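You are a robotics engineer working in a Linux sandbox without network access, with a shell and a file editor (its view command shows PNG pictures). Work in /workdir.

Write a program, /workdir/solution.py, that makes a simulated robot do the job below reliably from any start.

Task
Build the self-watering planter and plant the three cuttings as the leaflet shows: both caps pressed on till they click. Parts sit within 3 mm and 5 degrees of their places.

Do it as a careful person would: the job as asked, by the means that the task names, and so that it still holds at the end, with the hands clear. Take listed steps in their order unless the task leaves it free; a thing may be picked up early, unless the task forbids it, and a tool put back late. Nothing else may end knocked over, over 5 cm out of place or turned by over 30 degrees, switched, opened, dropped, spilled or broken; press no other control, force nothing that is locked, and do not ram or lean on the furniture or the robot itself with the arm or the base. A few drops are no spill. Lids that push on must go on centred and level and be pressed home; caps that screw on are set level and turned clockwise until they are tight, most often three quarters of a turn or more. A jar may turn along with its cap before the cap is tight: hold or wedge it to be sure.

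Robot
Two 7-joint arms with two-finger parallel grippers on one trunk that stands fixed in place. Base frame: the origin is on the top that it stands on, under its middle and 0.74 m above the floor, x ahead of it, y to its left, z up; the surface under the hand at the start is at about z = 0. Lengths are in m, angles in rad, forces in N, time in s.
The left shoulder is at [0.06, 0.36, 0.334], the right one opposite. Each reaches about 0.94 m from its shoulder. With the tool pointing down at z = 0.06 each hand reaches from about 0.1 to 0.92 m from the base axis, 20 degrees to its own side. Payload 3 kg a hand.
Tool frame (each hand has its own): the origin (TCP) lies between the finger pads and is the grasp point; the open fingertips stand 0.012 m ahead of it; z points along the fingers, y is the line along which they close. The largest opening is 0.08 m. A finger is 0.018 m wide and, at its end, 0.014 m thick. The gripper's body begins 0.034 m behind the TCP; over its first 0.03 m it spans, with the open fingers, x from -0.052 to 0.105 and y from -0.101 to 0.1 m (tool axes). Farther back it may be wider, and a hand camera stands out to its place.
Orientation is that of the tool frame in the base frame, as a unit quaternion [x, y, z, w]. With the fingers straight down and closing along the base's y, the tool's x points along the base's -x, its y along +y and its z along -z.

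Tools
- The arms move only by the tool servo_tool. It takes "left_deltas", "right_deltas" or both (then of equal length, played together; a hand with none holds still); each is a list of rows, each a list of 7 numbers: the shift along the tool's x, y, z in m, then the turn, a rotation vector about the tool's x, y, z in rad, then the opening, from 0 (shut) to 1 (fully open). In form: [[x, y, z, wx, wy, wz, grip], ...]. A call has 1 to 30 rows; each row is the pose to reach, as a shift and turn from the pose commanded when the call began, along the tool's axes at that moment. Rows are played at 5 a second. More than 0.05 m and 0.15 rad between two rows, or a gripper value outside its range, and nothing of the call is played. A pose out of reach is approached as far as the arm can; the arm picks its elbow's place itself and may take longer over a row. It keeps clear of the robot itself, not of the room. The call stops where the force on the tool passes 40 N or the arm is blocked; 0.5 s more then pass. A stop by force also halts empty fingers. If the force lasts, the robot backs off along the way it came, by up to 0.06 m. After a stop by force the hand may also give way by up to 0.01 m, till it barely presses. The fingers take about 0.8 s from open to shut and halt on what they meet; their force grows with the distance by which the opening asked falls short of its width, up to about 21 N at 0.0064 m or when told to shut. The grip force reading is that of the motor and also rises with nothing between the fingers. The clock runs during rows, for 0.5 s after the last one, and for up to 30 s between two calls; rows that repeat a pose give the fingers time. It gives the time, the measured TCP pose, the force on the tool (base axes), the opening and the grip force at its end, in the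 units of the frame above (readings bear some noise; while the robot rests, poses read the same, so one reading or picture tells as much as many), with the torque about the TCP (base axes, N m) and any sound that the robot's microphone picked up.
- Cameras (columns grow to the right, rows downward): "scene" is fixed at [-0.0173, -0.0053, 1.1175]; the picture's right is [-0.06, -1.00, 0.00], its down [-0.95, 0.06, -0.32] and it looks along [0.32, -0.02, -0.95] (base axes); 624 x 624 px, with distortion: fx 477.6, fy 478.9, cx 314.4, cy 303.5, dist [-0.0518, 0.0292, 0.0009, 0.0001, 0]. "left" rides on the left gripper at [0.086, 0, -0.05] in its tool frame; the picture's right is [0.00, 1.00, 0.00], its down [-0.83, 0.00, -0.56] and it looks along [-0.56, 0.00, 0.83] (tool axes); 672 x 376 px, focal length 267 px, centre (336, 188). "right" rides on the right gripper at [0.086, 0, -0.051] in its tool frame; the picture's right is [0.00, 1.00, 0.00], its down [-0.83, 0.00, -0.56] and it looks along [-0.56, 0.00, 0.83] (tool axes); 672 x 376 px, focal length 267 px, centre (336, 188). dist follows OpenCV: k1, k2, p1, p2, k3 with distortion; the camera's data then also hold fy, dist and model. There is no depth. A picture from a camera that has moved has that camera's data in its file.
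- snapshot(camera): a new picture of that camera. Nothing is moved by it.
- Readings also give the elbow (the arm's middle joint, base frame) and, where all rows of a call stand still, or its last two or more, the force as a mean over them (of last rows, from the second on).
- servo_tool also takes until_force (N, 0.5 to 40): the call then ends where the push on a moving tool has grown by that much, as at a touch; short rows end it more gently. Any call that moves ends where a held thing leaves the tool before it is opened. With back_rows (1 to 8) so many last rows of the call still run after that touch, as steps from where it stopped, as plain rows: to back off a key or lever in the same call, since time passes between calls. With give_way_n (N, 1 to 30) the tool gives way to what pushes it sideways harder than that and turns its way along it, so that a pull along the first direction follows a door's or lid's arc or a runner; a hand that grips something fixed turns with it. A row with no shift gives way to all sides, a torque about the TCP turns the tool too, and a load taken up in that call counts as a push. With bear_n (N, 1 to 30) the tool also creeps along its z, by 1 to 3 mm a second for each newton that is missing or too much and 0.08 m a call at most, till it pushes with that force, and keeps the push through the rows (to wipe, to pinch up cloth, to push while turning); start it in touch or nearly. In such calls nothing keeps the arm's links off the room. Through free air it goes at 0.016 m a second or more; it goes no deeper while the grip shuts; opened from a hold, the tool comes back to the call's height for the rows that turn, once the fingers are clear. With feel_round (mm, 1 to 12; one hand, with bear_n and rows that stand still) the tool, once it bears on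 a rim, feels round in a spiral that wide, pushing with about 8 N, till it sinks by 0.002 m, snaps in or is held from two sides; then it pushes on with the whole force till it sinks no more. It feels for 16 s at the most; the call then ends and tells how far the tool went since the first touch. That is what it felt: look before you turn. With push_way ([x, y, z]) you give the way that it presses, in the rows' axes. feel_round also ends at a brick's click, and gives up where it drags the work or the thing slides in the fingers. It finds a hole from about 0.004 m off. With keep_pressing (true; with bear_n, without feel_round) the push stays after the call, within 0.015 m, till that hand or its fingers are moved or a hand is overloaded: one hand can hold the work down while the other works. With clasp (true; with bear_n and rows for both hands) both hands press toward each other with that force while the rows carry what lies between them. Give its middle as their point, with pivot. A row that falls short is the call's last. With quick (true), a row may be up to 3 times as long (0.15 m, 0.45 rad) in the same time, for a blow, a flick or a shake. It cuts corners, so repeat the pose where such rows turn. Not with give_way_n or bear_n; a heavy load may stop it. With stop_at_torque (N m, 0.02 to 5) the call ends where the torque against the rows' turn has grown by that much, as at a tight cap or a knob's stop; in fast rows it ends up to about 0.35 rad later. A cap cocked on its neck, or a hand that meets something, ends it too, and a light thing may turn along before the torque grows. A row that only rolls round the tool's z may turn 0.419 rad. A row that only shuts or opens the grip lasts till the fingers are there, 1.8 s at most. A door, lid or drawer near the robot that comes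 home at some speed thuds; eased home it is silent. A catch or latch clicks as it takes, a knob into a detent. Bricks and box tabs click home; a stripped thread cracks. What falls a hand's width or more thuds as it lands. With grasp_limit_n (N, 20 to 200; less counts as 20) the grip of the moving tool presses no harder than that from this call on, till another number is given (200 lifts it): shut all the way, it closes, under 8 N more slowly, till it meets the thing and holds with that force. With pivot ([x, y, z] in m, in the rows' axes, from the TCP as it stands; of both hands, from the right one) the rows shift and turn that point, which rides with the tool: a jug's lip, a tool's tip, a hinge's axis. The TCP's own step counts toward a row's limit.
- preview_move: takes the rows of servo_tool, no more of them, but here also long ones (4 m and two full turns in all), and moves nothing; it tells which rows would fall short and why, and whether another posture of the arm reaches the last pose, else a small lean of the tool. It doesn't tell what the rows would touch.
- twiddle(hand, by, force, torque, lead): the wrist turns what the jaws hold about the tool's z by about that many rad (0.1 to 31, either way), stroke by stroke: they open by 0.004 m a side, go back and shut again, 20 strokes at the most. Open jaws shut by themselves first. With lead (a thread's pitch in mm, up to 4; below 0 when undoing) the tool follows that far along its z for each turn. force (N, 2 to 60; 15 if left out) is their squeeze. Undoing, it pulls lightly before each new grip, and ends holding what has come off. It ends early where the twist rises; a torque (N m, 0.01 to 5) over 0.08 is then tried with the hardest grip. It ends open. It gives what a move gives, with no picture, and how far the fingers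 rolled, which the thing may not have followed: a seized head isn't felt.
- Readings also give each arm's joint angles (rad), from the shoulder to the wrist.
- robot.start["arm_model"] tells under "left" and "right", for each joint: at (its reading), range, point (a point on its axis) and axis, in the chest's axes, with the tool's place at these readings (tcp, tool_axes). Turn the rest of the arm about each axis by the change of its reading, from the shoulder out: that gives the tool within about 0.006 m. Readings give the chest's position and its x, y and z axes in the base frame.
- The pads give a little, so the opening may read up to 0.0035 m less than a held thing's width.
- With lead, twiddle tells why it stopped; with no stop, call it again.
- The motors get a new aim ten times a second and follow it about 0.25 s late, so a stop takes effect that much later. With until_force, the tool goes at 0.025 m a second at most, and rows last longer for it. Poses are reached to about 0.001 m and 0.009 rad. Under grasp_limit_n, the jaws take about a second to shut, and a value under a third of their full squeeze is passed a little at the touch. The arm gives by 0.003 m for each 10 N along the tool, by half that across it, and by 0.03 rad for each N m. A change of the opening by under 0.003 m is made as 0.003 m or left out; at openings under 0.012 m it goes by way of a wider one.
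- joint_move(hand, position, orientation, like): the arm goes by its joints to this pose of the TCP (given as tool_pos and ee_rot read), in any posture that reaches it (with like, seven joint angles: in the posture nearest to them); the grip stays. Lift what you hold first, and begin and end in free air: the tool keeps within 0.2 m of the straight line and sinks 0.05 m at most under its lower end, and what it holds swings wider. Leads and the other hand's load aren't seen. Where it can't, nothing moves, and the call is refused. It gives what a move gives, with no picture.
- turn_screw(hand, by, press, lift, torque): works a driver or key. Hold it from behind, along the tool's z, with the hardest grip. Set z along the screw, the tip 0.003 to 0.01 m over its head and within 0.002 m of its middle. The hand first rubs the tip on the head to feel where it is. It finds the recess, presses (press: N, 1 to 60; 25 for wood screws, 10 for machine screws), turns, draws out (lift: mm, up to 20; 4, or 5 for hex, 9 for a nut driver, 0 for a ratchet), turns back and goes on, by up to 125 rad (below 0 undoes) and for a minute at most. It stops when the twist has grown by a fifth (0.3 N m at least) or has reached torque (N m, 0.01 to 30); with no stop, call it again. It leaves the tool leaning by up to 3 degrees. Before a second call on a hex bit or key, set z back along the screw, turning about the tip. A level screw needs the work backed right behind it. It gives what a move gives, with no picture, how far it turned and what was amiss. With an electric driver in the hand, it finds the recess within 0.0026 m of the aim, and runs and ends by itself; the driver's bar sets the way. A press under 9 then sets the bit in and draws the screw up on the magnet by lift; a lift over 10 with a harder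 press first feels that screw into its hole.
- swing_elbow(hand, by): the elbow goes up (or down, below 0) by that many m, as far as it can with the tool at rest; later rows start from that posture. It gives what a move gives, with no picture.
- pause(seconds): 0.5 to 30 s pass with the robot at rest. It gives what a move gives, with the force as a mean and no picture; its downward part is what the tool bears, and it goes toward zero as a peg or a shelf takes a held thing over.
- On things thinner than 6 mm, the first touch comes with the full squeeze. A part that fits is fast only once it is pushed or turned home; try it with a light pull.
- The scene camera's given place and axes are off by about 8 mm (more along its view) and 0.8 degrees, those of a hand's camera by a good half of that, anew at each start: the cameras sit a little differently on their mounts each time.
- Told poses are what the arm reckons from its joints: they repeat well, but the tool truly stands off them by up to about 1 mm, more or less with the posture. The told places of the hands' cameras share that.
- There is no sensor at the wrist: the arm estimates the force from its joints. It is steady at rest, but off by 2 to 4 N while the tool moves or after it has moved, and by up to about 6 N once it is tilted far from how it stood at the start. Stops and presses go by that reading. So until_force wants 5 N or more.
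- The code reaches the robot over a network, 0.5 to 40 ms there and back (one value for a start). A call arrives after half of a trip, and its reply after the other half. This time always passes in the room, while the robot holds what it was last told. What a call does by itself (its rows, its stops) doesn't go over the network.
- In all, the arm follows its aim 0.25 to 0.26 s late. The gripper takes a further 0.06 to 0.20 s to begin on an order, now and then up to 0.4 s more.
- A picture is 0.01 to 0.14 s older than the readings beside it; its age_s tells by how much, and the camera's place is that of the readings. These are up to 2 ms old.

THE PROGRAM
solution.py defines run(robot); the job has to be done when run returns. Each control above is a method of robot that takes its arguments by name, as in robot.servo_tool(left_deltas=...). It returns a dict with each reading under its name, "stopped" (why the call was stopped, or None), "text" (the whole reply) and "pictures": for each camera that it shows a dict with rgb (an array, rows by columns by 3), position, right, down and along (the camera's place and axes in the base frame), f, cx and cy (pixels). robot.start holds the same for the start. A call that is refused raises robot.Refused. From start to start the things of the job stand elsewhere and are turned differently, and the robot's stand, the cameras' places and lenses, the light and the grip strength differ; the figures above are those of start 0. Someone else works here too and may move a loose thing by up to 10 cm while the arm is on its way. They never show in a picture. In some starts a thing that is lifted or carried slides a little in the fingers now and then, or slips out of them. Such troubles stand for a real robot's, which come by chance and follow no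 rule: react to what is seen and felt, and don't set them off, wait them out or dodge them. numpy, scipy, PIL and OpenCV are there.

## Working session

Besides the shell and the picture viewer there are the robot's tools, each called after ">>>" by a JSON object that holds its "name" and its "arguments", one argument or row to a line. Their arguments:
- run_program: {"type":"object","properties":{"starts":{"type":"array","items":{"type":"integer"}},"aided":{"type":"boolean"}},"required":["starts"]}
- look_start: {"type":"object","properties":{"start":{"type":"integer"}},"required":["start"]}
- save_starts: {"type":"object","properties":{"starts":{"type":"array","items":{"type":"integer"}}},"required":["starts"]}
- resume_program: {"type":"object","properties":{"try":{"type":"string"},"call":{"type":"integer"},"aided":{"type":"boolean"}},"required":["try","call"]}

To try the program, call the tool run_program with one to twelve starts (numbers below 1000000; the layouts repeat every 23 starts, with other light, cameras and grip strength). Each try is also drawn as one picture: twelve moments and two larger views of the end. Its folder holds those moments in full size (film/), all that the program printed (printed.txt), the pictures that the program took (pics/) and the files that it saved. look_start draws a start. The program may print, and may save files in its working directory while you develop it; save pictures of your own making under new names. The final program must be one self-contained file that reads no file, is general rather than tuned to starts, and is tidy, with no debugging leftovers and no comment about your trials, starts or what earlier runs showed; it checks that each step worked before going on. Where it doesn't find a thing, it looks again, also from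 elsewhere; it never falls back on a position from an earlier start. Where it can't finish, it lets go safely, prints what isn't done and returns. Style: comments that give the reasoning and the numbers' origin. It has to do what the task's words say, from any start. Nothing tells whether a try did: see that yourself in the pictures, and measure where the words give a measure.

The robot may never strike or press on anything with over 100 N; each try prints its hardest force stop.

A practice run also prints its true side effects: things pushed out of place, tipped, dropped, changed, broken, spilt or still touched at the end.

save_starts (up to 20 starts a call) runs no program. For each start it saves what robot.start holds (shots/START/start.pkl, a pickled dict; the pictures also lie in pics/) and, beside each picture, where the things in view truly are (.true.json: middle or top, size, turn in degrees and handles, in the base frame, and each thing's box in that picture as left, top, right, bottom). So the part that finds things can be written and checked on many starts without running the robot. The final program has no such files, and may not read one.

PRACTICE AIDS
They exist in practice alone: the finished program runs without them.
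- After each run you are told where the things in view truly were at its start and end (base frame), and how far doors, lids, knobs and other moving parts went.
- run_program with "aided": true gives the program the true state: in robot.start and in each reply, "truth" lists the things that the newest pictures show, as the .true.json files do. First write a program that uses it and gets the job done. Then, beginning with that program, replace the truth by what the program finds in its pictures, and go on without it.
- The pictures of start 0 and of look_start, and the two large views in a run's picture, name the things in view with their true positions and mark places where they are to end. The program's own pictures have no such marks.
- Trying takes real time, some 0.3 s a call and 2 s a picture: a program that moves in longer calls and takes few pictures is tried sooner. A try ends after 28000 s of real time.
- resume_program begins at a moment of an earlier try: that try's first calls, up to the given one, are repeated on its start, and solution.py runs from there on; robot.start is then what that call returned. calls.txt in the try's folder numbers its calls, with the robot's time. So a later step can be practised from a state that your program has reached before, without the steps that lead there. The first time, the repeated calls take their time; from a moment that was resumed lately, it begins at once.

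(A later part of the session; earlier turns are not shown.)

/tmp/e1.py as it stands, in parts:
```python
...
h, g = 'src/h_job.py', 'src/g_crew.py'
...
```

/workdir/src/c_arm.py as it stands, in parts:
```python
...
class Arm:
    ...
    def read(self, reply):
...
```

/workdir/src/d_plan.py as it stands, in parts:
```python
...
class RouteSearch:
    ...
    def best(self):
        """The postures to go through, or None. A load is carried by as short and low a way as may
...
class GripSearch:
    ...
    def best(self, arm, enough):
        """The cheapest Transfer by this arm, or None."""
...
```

>>> {"name": "run_program", "arguments": {
  "starts": [283,284,285,286,287,288]
}}

```text
start 283: the program ran to its end; ended at 1695 s after 1071 calls; force stops 0; side effects: none; picture: runs/066_start283/film.png
truly, at the start (base frame, m): planter deck middle [0.379, 0.4, 0.018], turned 4.0 degrees; wick middle [0.167, 0.147, 0.018], turned -63.0 degrees; inner pot middle [0.488, 0.137, 0.02], turned 20.0 degrees; pothos cutting middle [0.318, -0.153, 0.065], turned -22.0 degrees; wick middle [0.145, -0.268, 0.018], turned 121.0 degrees; inner pot middle [0.488, 0.011, 0.02], turned -14.0 degrees; pothos cutting middle [0.096, -0.147, 0.06], turned -3.0 degrees; wick middle [0.103, -0.094, 0.018], turned 95.0 degrees; inner pot middle [0.408, -0.015, 0.02], turned 176.0 degrees; pothos cutting middle [0.248, -0.376, 0.06], turned 114.0 degrees; gauge tube middle [0.504, -0.219, 0.048], turned 123.0 degrees; gauge float middle [0.227, -0.279, 0.058], turned -92.0 degrees; cane arch middle [0.411, -0.178, 0.092], turned -92.0 degrees; cane arch middle [0.407, -0.303, 0.092], turned -92.0 degrees; filler cap middle [0.147, 0.1, 0.01], turned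 -101.0 degrees; gauge cap middle [0.421, 0.561, 0.015], turned -108.0 degrees
truly, at the end (base frame, m): planter deck middle [0.295, 0.099, 0.071], turned -90.0 degrees; inner pot middle [0.287, 0.214, 0.06], turned -173.0 degrees; pothos cutting middle [0.287, 0.213, 0.104], turned -90.0 degrees; inner pot middle [0.287, 0.033, 0.06], turned -61.0 degrees; pothos cutting middle [0.286, 0.032, 0.104], turned -91.0 degrees; inner pot middle [0.286, 0.124, 0.06], turned -57.0 degrees; pothos cutting middle [0.286, 0.121, 0.104], turned -90.0 degrees; gauge tube middle [0.267, -0.041, 0.056], turned 110.0 degrees; gauge float middle [0.267, -0.041, 0.065], turned -18.0 degrees; cane arch middle [0.341, 0.204, 0.152], turned -90.0 degrees; cane arch middle [0.341, 0.064, 0.152], turned -90.0 degrees; filler cap middle [0.323, -0.041, 0.077], turned 41.0 degrees; gauge cap middle [0.267, -0.041, 0.114], turned 82.0 degrees
Trouble: the gauge cap does not go into its place.
The planter is built and planted.

start 284: the program ran to its end; ended at 1492 s after 931 calls; force stops 0; side effects: none; picture: runs/066_start284/film.png
truly, at the start (base frame, m): planter deck middle [0.471, 0.332, 0.018], turned 177.0 degrees; inner pot middle [0.416, 0.12, 0.02], turned -2.0 degrees; pothos cutting middle [0.504, -0.385, 0.06], turned -121.0 degrees; wick middle [0.178, -0.315, 0.018], turned 18.0 degrees; inner pot middle [0.178, -0.053, 0.02], turned -179.0 degrees; pothos cutting middle [0.321, -0.346, 0.065], turned -5.0 degrees; wick middle [0.472, -0.217, 0.018], turned 141.0 degrees; inner pot middle [0.428, -0.155, 0.02], turned -87.0 degrees; pothos cutting middle [0.276, -0.528, 0.06], turned -169.0 degrees; gauge tube middle [0.086, -0.183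, 0.048], turned -6.0 degrees; gauge float middle [0.235, -0.39, 0.058], turned -90.0 degrees; cane arch middle [0.415, -0.282, 0.092], turned -90.0 degrees; cane arch middle [0.415, -0.407, 0.092], turned -90.0 degrees; filler cap middle [0.187, 0.187, 0.01], turned -135.0 degrees; gauge cap middle [0.365, 0.449, 0.015], turned -69.0 degrees; leaflet middle [0.665, -0.03, 0.133], turned -91.0 degrees
truly, at the end (base frame, m): planter deck middle [0.295, 0.001, 0.071], turned -90.0 degrees; inner pot middle [0.287, 0.115, 0.06], turned -87.0 degrees; pothos cutting middle [0.286, 0.024, 0.104], turned -90.0 degrees; inner pot middle [0.287, 0.026, 0.06], turned -77.0 degrees; pothos cutting middle [0.286, 0.114, 0.104], turned -89.0 degrees; inner pot middle [0.288, -0.064, 0.06], turned 17.0 degrees; pothos cutting middle [0.286, -0.065, 0.104], turned -90.0 degrees; gauge tube middle [0.268, -0.14, 0.056], turned -53.0 degrees; gauge float middle [0.267, -0.141, 0.065], turned 37.0 degrees; cane arch middle [0.34, 0.106, 0.152], turned -90.0 degrees; cane arch middle [0.342, -0.034, 0.153], turned 90.0 degrees; filler cap middle [0.323, -0.139, 0.077], turned -169.0 degrees; gauge cap middle [0.268, -0.14, 0.114], turned -49.0 degrees
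The planter is built and planted.

start 285: the program ran to its end; ended at 1759 s after 1123 calls; force stops 0; side effects: none; picture: runs/066_start285/film.png
truly, at the start (base frame, m): planter deck middle [0.267, 0.208, 0.018], turned 5.0 degrees; inner pot middle [0.429, 0.045, 0.02], turned 109.0 degrees; pothos cutting middle [0.449, -0.445, 0.06], turned 91.0 degrees; wick middle [0.455, -0.544, 0.018], turned 55.0 degrees; inner pot middle [0.434, -0.054, 0.02], turned -18.0 degrees; wick middle [0.101, -0.242, 0.018], turned 147.0 degrees; inner pot middle [0.38, -0.207, 0.02], turned 85.0 degrees; pothos cutting middle [0.323, -0.624, 0.06], turned -57.0 degrees; cane arch middle [0.365, -0.382, 0.092], turned -90.0 degrees; cane arch middle [0.365, -0.507, 0.092], turned -90.0 degrees; filler cap middle [0.201, 0.336, 0.01], turned 166.0 degrees; gauge cap middle [0.282, 0.336, 0.015], turned 128.0 degrees; parts board middle [0.28, -0.445, 0.015], turned -90.0 degrees; leaflet middle [0.599, -0.188, 0.133], turned -89.0 degrees
truly, at the end (base frame, m): planter deck middle [0.246, -0.101, 0.071], turned -90.0 degrees; inner pot middle [0.238, 0.014, 0.06], turned 2.0 degrees; pothos cutting middle [0.236, 0.014, 0.104], turned -90.0 degrees; inner pot middle [0.239, -0.166, 0.06], turned 137.0 degrees; pothos cutting middle [0.237, -0.168, 0.104], turned -89.0 degrees; inner pot middle [0.239, -0.076, 0.06], turned 34.0 degrees; pothos cutting middle [0.237, -0.078, 0.104], turned -91.0 degrees; gauge tube middle [0.218, -0.241, 0.056], turned -40.0 degrees; gauge float middle [0.218, -0.242, 0.065], turned 35.0 degrees; cane arch middle [0.292, 0.005, 0.152], turned -90.0 degrees; cane arch middle [0.292, -0.136, 0.152],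 turned 90.0 degrees; filler cap middle [0.274, -0.24, 0.078], turned -138.0 degrees; gauge cap middle [0.218, -0.241, 0.114], turned 88.0 degrees
Trouble: a part slipped out of the left hand.
Trouble: a part slipped out of the right hand.
Trouble: a part slipped out of the right hand.
Trouble: a part slipped out of the right hand.
The planter is built and planted.

start 286: the program ran to its end; ended at 1383 s after 911 calls; force stops 0; side effects: none; picture: runs/066_start286/film.png
truly, at the start (base frame, m): planter deck middle [0.296, 0.505, 0.018], turned 171.0 degrees; wick middle [0.138, -0.114, 0.018], turned -28.0 degrees; inner pot middle [0.181, 0.271, 0.02], turned -84.0 degrees; pothos cutting middle [0.453, 0.108, 0.06], turned 175.0 degrees; wick middle [0.305, -0.299, 0.018], turned 81.0 degrees; inner pot middle [0.411, 0.363, 0.02], turned 9.0 degrees; pothos cutting middle [0.163, 0.098, 0.06], turned -27.0 degrees; wick middle [0.486, -0.04, 0.018], turned 157.0 degrees; inner pot middle [0.436, 0.253, 0.02], turned 113.0 degrees; pothos cutting middle [0.539, -0.292, 0.06], turned -4.0 degrees; gauge tube middle [0.428, 0.05, 0.048], turned 154.0 degrees; gauge float middle [0.197, -0.181, 0.058], turned -92.0 degrees; cane arch middle [0.38, -0.08, 0.092], turned -92.0 degrees; cane arch middle [0.376, -0.205, 0.092], turned -92.0 degrees; filler cap middle [0.15, 0.67, 0.01], turned 90.0 degrees; gauge cap middle [0.372, 0.64, 0.015], turned -134.0 degrees
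truly, at the end (base frame, m): planter deck middle [0.296, 0.201, 0.071], turned -90.0 degrees; inner pot middle [0.287, 0.136, 0.06], turned -136.0 degrees; pothos cutting middle [0.286, 0.224, 0.104], turned -90.0 degrees; inner pot middle [0.288, 0.315, 0.06], turned 12.0 degrees; pothos cutting middle [0.286, 0.315, 0.104], turned -90.0 degrees; wick middle [0.287, 0.315, 0.026], turned -148.0 degrees; inner pot middle [0.287, 0.225, 0.06], turned 14.0 degrees; pothos cutting middle [0.287, 0.134, 0.104], turned -90.0 degrees; gauge tube middle [0.267, 0.061, 0.056], turned 110.0 degrees; cane arch middle [0.342, 0.305, 0.152], turned 90.0 degrees; cane arch middle [0.342, 0.166, 0.152], turned -90.0 degrees; filler cap middle [0.323, 0.06, 0.077], turned -75.0 degrees; gauge cap middle [0.267, 0.061, 0.114], turned -106.0 degrees
Trouble: a part slipped out of the left hand.
Trouble: a part slipped out of the right hand.
The planter is built and planted.

start 287: the program ran to its end; ended at 1454 s after 950 calls; force stops 0; side effects: none; picture: runs/066_start287/film.png
truly, at the start (base frame, m): planter deck middle [0.42, 0.405, 0.018], turned 2.0 degrees; wick middle [0.335, -0.448, 0.018], turned -128.0 degrees; inner pot middle [0.175, 0.042, 0.02], turned -42.0 degrees; pothos cutting middle [0.057, -0.211, 0.06], turned -64.0 degrees; wick middle [0.431, -0.025, 0.018], turned 76.0 degrees; inner pot middle [0.425, 0.052, 0.02], turned 12.0 degrees; pothos cutting middle [0.584, -0.313, 0.06], turned 101.0 degrees; wick middle [0.4, -0.425, 0.018], turned 79.0 degrees; inner pot middle [0.499, -0.085, 0.02], turned 171.0 degrees; pothos cutting middle [0.322, -0.33, 0.065], turned 10.0 degrees; gauge tube middle [0.505,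 -0.23, 0.048], turned -138.0 degrees; gauge float middle [0.235, -0.29, 0.058], turned -90.0 degrees; cane arch middle [0.415, -0.183, 0.092], turned -90.0 degrees; cane arch middle [0.415, -0.308, 0.092], turned -90.0 degrees; filler cap middle [0.411, 0.257, 0.01], turned 14.0 degrees; gauge cap middle [0.324, 0.558, 0.015], turned 155.0 degrees
truly, at the end (base frame, m): planter deck middle [0.295, 0.099, 0.071], turned -90.0 degrees; inner pot middle [0.286, 0.214, 0.06], turned -112.0 degrees; pothos cutting middle [0.286, 0.033, 0.104], turned -89.0 degrees; inner pot middle [0.286, 0.124, 0.06], turned 121.0 degrees; pothos cutting middle [0.286, 0.124, 0.104], turned -90.0 degrees; inner pot middle [0.287, 0.033, 0.06], turned -99.0 degrees; pothos cutting middle [0.286, 0.213, 0.104], turned -89.0 degrees; gauge tube middle [0.267, -0.04, 0.056], turned -88.0 degrees; gauge float middle [0.267, -0.04, 0.065], turned -79.0 degrees; cane arch middle [0.34, 0.204, 0.152], turned -90.0 degrees; cane arch middle [0.341, 0.064, 0.152], turned -90.0 degrees; filler cap middle [0.323, -0.041, 0.077], turned 39.0 degrees; gauge cap middle [0.267, -0.04, 0.114], turned -7.0 degrees
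Trouble: a part slipped out of the left hand.
Trouble: something is not where it was.
The planter is built and planted.

start 288: the program ran to its end; ended at 1764 s after 1087 calls; force stops 1, the hardest at 44 N; side effects: none; picture: runs/066_start288/film.png
truly, at the start (base frame, m): planter deck middle [0.543, 0.412, 0.018], turned 72.0 degrees; wick middle [0.494, -0.19, 0.018], turned 94.0 degrees; inner pot middle [0.413, 0.136, 0.02], turned 47.0 degrees; pothos cutting middle [0.513, -0.381, 0.06], turned -124.0 degrees; wick middle [0.511, -0.145, 0.018], turned 81.0 degrees; inner pot middle [0.449, 0.044, 0.02], turned -97.0 degrees; pothos cutting middle [0.442, -0.117, 0.06], turned -61.0 degrees; inner pot middle [0.133, -0.033, 0.02], turned -47.0 degrees; pothos cutting middle [0.311, -0.49, 0.06], turned 133.0 degrees; gauge tube middle [0.153, -0.248, 0.048], turned -10.0 degrees; gauge float middle [0.235, -0.39, 0.058], turned -90.0 degrees; cane arch middle [0.415, -0.282, 0.092], turned -90.0 degrees; cane arch middle [0.415, -0.407, 0.092], turned -90.0 degrees; filler cap middle [0.201, 0.421, 0.01], turned 136.0 degrees; gauge cap middle [0.188, 0.124, 0.015], turned 59.0 degrees; leaflet middle [0.638, -0.015, 0.133], turned -88.0 degrees
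truly, at the end (base frame, m): planter deck middle [0.295, -0.001, 0.071], turned -90.0 degrees; inner pot middle [0.288, 0.114, 0.06], turned 17.0 degrees; pothos cutting middle [0.286, -0.067, 0.104], turned -91.0 degrees; inner pot middle [0.288, 0.025, 0.06], turned 180.0 degrees; pothos cutting middle [0.287, 0.113, 0.104], turned -90.0 degrees; inner pot middle [0.288, -0.066, 0.06], turned -150.0 degrees; pothos cutting middle [0.287, 0.022, 0.104], turned -89.0 degrees; gauge tube middle [0.267, -0.141, 0.056], turned 115.0 degrees; gauge float middle [0.267, -0.141, 0.065], turned -173.0 degrees; cane arch middle [0.341, 0.104, 0.152], turned -90.0 degrees; cane arch middle [0.342, -0.036, 0.152], turned -90.0 degrees; filler cap middle [0.323, -0.141, 0.077], turned -68.0 degrees; gauge cap middle [0.267, -0.141, 0.114], turned -66.0 degrees
Trouble: a part slipped out of the right hand.
The planter is built and planted.
```

```bash
cd /workdir; grep -n -i "force\|stop" runs/066_start288/calls.txt | head -5; cmp solution.py bak/solution_clean_065.py && echo same; grep -n -i "open(\|pickle\|truth\|import " solution.py; grep -n -i -w "trial\|trials\|start 0\|run 0[0-9]*\|earlier\|debug\|todo" solution.py | grep "#\|\"\"\"" ; sed -n 1,45p solution.py
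```

```text
same
12:import re
13:from contextlib import suppress
14:from functools import cached_property, lru_cache
16:import cv2
17:import numpy as np
18:from scipy.ndimage import gaussian_filter1d, map_coordinates
19:from scipy.spatial import ConvexHull, cKDTree
20:from scipy.spatial.distance import cdist
21:from scipy.spatial.transform import Rotation
"""Builds the self-watering planter of the leaflet with two arms and their hand cameras.

The hands first photograph the whole table, calibrate their cameras on the trough and find
every part. Then the parts go in one by one, in the leaflet's order. Each is measured again from
close by, gripped, measured in the fingers, fed into its place with a force stop, and looked at
once it is released. A part that lies on its side, or that cannot be taken the way it has to go
in, is first stood on a free spot of the table.

Lengths are in m and angles in rad, except where a number is multiplied by MM or DEG. A pose is a
4 x 4 matrix. The parts' measures were taken from pictures of the parts.
"""
import re
from contextlib import suppress
from functools import cached_property, lru_cache

import cv2
import numpy as np
from scipy.ndimage import gaussian_filter1d, map_coordinates
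from scipy.spatial import ConvexHull, cKDTree
from scipy.spatial.distance import cdist
from scipy.spatial.transform import Rotation

MM = 0.001
DEG = np.pi / 180
UP = np.array([0.0, 0.0, 1.0])


class Trouble(Exception):
    """A step did not go as planned. The caller looks again and tries anew."""


class NoWay(Trouble):
    """An arm finds no free way to where it should go. It has not moved."""


class Blocked(Trouble):
    """An arm has met something, or cannot go on."""


class DeadEnd(Trouble):
    """Trying anew would not help."""


class Slip(Trouble):
    """The held thing has left this arm's fingers."""
```

View /workdir/runs/066_start288/film.png

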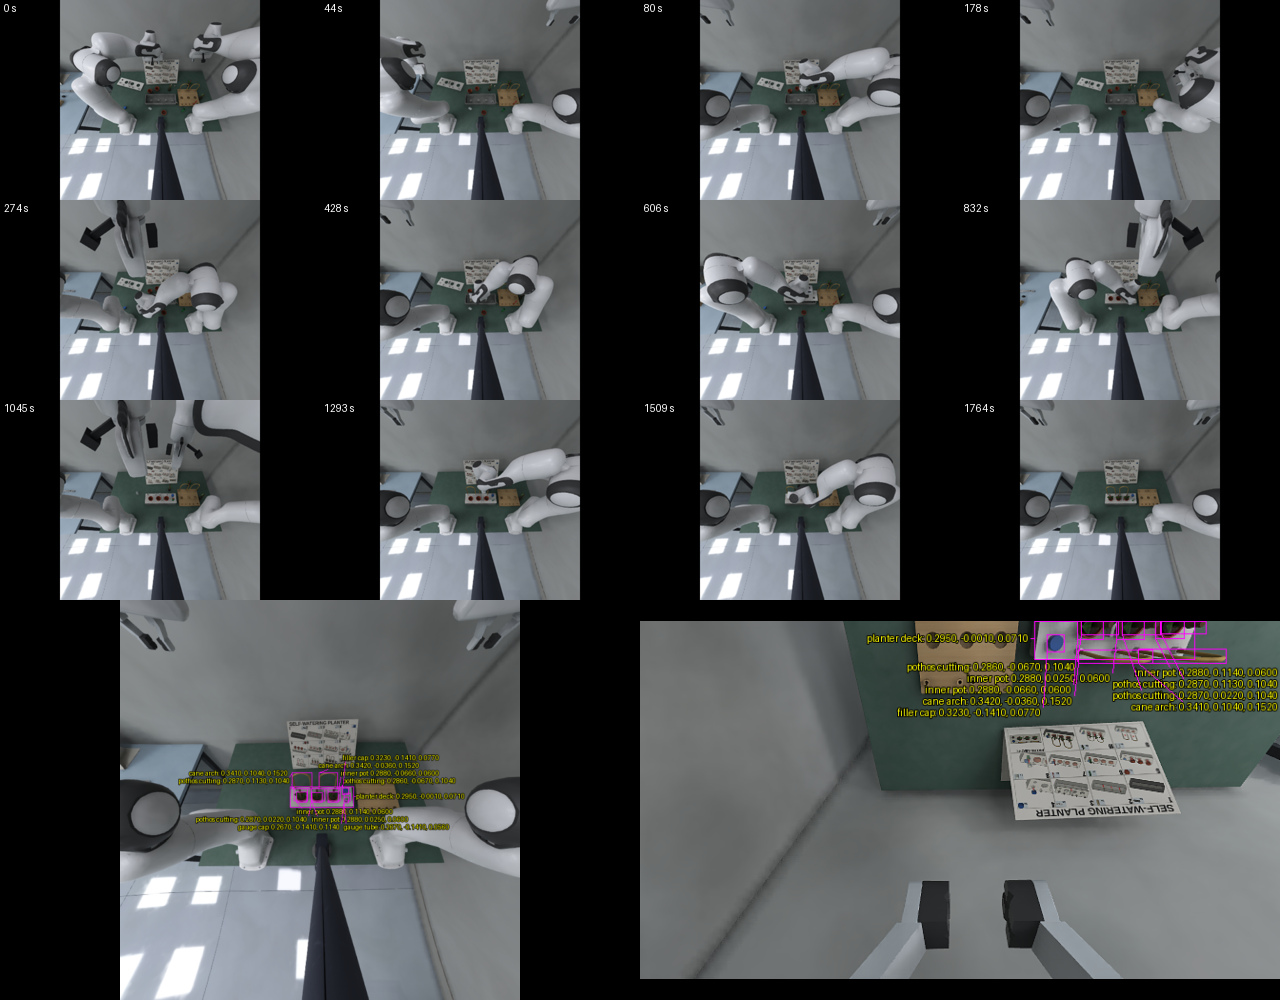

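View /workdir/runs/066_start286/film.png

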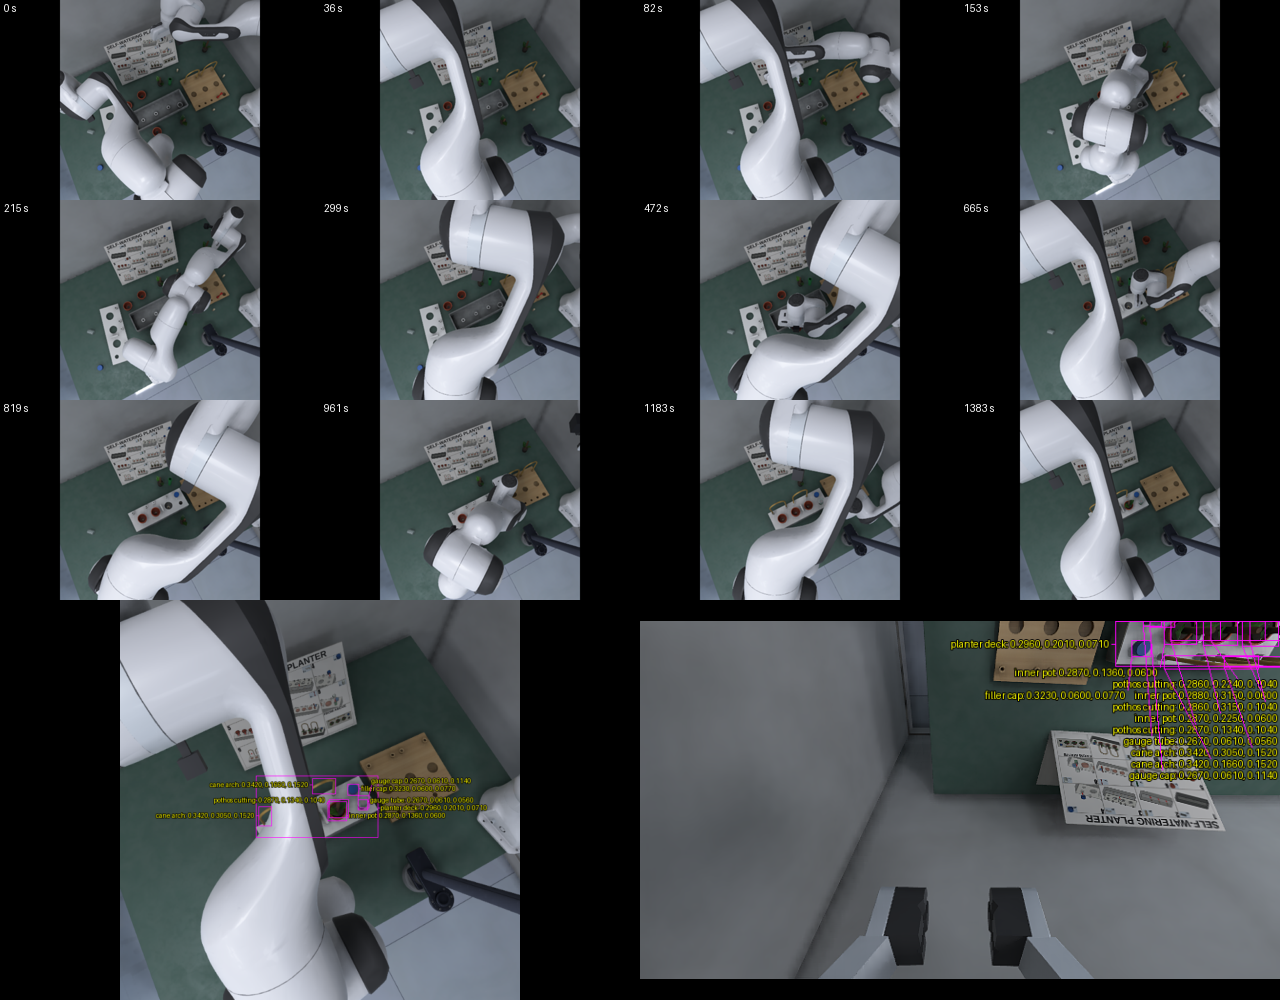

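```bash
cd /workdir; cat > /tmp/fin.py <<'E'
import glob, json, cv2, numpy as np
def views(d):
    for f in sorted(glob.glob(d+'/pics/*.png'), key=lambda f:int(f.split('/')[-1].split('_')[0])):
        try: j=json.load(open(f[:-4]+'.json'))
        except Exception: continue
        if 'scene' not in f: yield f,j
print(next(views('runs/065_start277')))
def crop(f,j,p,half,size):
    q=np.array(p)-j['position']; z=q@np.array(j['along'])
    if z<.05: return None
    u=j['cx']+j['f']*(q@np.array(j['right']))/z; v=j['cy']+j['f']*(q@np.array(j['down']))/z
    if not(30<u<642 and 30<v<346): return None
    r=int(j['f']*half/z); im=cv2.copyMakeBorder(cv2.imread(f),r,r,r,r,0)[int(v):int(v)+2*r,int(u):int(u)+2*r]
    return cv2.resize(im,(size,size),interpolation=cv2.INTER_CUBIC)
rows=[]
for d,yt in(('065_start277',.2),('065_start281',.1),('066_start286',.2)):
    ims=[c for f,j in list(views('runs/'+d))[-6:] for c in [crop(f,j,(.267,yt-.14,.105),.05,280)] if c is not None][-4:]
    ims+=[ims[0]*0]*(4-len(ims)); row=np.hstack(ims); cv2.putText(row,d,(4,16),0,.5,(0,255,255)); rows.append(row)
cv2.imwrite('/tmp/a.png',np.vstack(rows))
# wicks: the last clear look from above at the trough before the deck covers it
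ims=[]
for d in sorted(glob.glob('runs/06[56]_start*')):
    s=int(d[-3:]); yt={277:.2,278:.2,279:-.1,280:.1,281:.1,282:.1,283:.1,284:0,285:-.1,286:.2,287:.1,288:0}[s]; x=.237 if s==285 else .287; best=None
    for f,j in views(d):
        if not .15<j['position'][2]<.4 or np.hypot(j['position'][0]-x,j['position'][1]-yt-.025)>.22: continue
        cs=[crop(f,j,(x,yt+y,.035),.02,64) for y in(.115,.025,-.065)]
        if any(c is None for c in cs): continue
        m=[c[26:38,26:38].reshape(-1,3).mean(0) for c in cs]; ring=[np.r_[c[:6].reshape(-1,3),c[-6:].reshape(-1,3)].mean() for c in cs]
        score=min(a.mean()/(b+1) for a,b in zip(m,ring))
        if best is None or score>best[0]: best=(score,cs)
    im=cv2.resize(np.hstack(best[1]),None,fx=1.9,fy=1.9); cv2.putText(im,str(s),(4,16),0,.5,(0,255,255)); ims.append(cv2.copyMakeBorder(im,3,3,5,5,0))
cv2.imwrite('/tmp/b.png',np.vstack([np.hstack(ims[i:i+3]) for i in range(0,12,3)]))
E
./py /tmp/fin.py
```

```text
('runs/065_start277/pics/000_left.png', {'position': [0.2772, 0.534, 0.318], 'right': [-0.0015, 1.0, 0.0006], 'down': [0.8268, 0.0009, 0.5625], 'along': [0.5625, 0.0014, -0.8268], 'f': 267.3, 'cx': 336.0, 'cy': 188.0, 'age_s': 0.108})
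```

View /tmp/a.png

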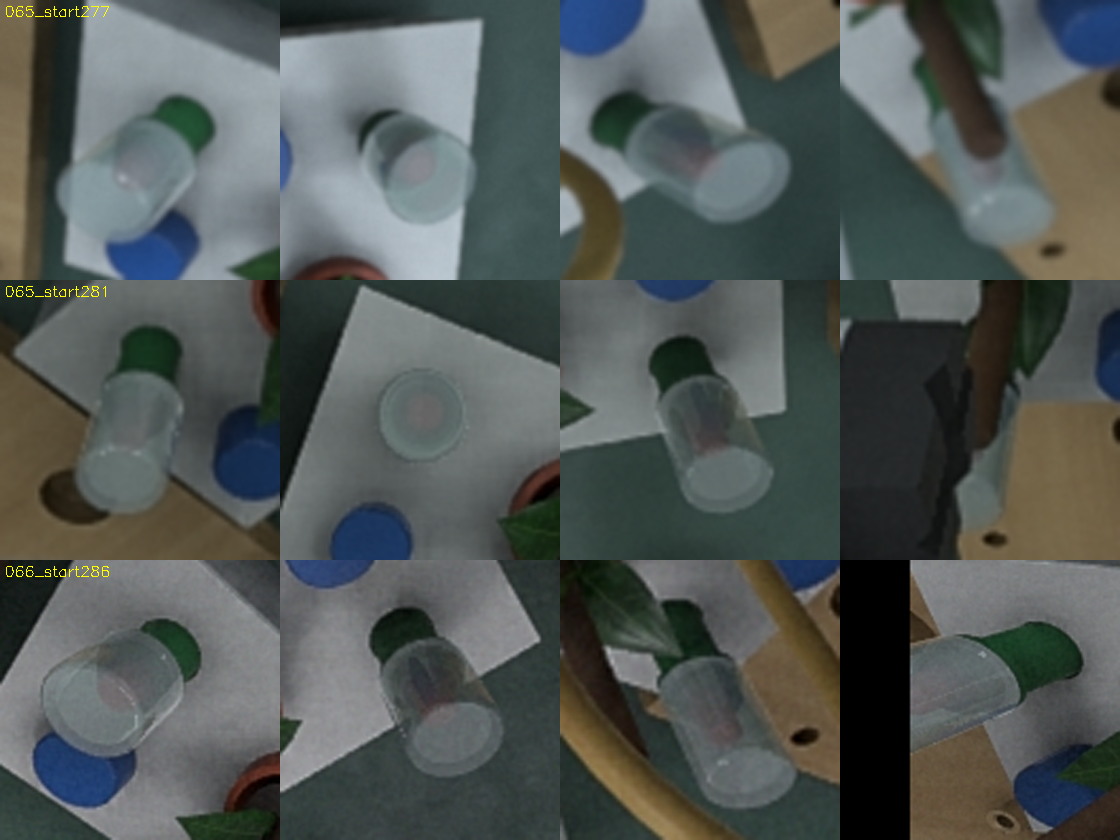

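View /tmp/b.png

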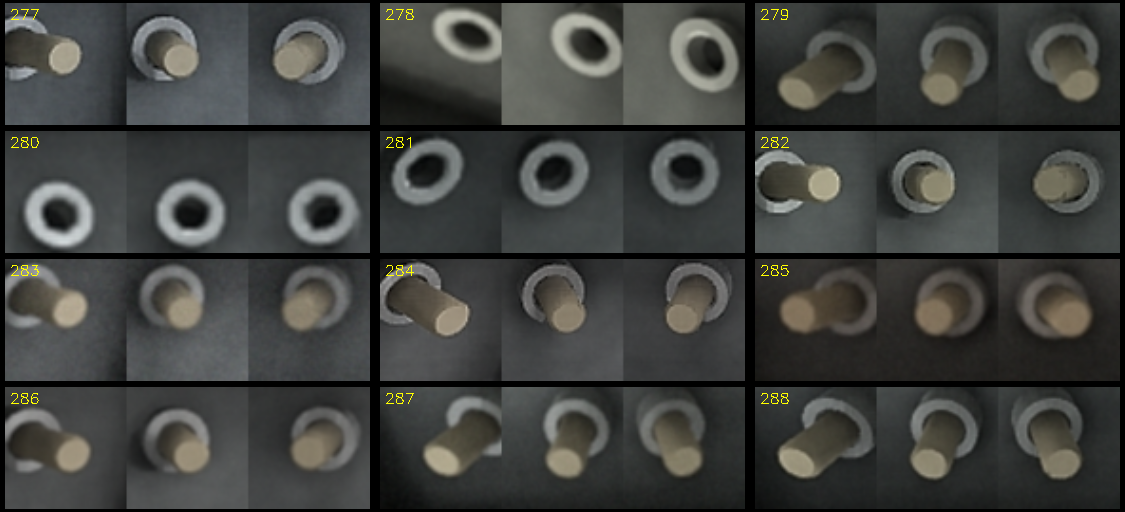

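```bash
cd /workdir; ./py - <<'E'
src=open('/tmp/fin.py').read().split("rows=[]")[0].replace("print(next(views('runs/065_start277')))","")
exec(src)
rows=[]
for s,yt in((278,.2),(280,.1),(281,.1)):
    got=[]
    for f,j in views(f'runs/065_start{s}'):
        if not .1<j['position'][2]<.45 or np.hypot(j['position'][0]-.287,j['position'][1]-yt-.025)>.3: continue
        cs=[crop(f,j,(.287,yt+y,.042),.02,90) for y in(.115,.025,-.065)]
        if any(c is None for c in cs): continue
        m=[c[40:50,40:50].reshape(-1,3).mean(0) for c in cs]
        score=min((a[2]-a[0])/(a.mean()+1)*(a[1]/(a[2]+1)>.8)*(a[1]<a[2]+3) for a in m)
        got.append((score,f,cs))
    ims=[]
    for sc,f,cs in sorted(got,key=lambda g:-g[0])[:4]:
        im=np.hstack(cs); cv2.putText(im,f'{s} {f.split("/")[-1]}',(3,12),0,.4,(0,255,255)); ims.append(cv2.copyMakeBorder(im,3,3,5,5,0))
    rows.append(np.hstack(ims))
cv2.imwrite('/tmp/b.png',np.vstack(rows))
E
```

```text
(no output)
```

View /tmp/b.png

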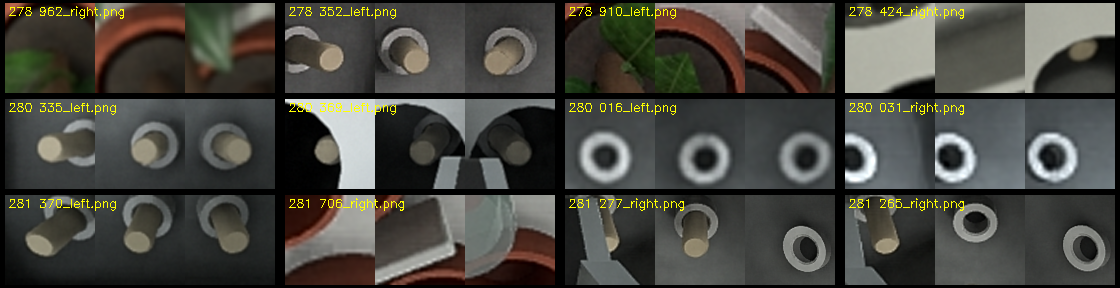

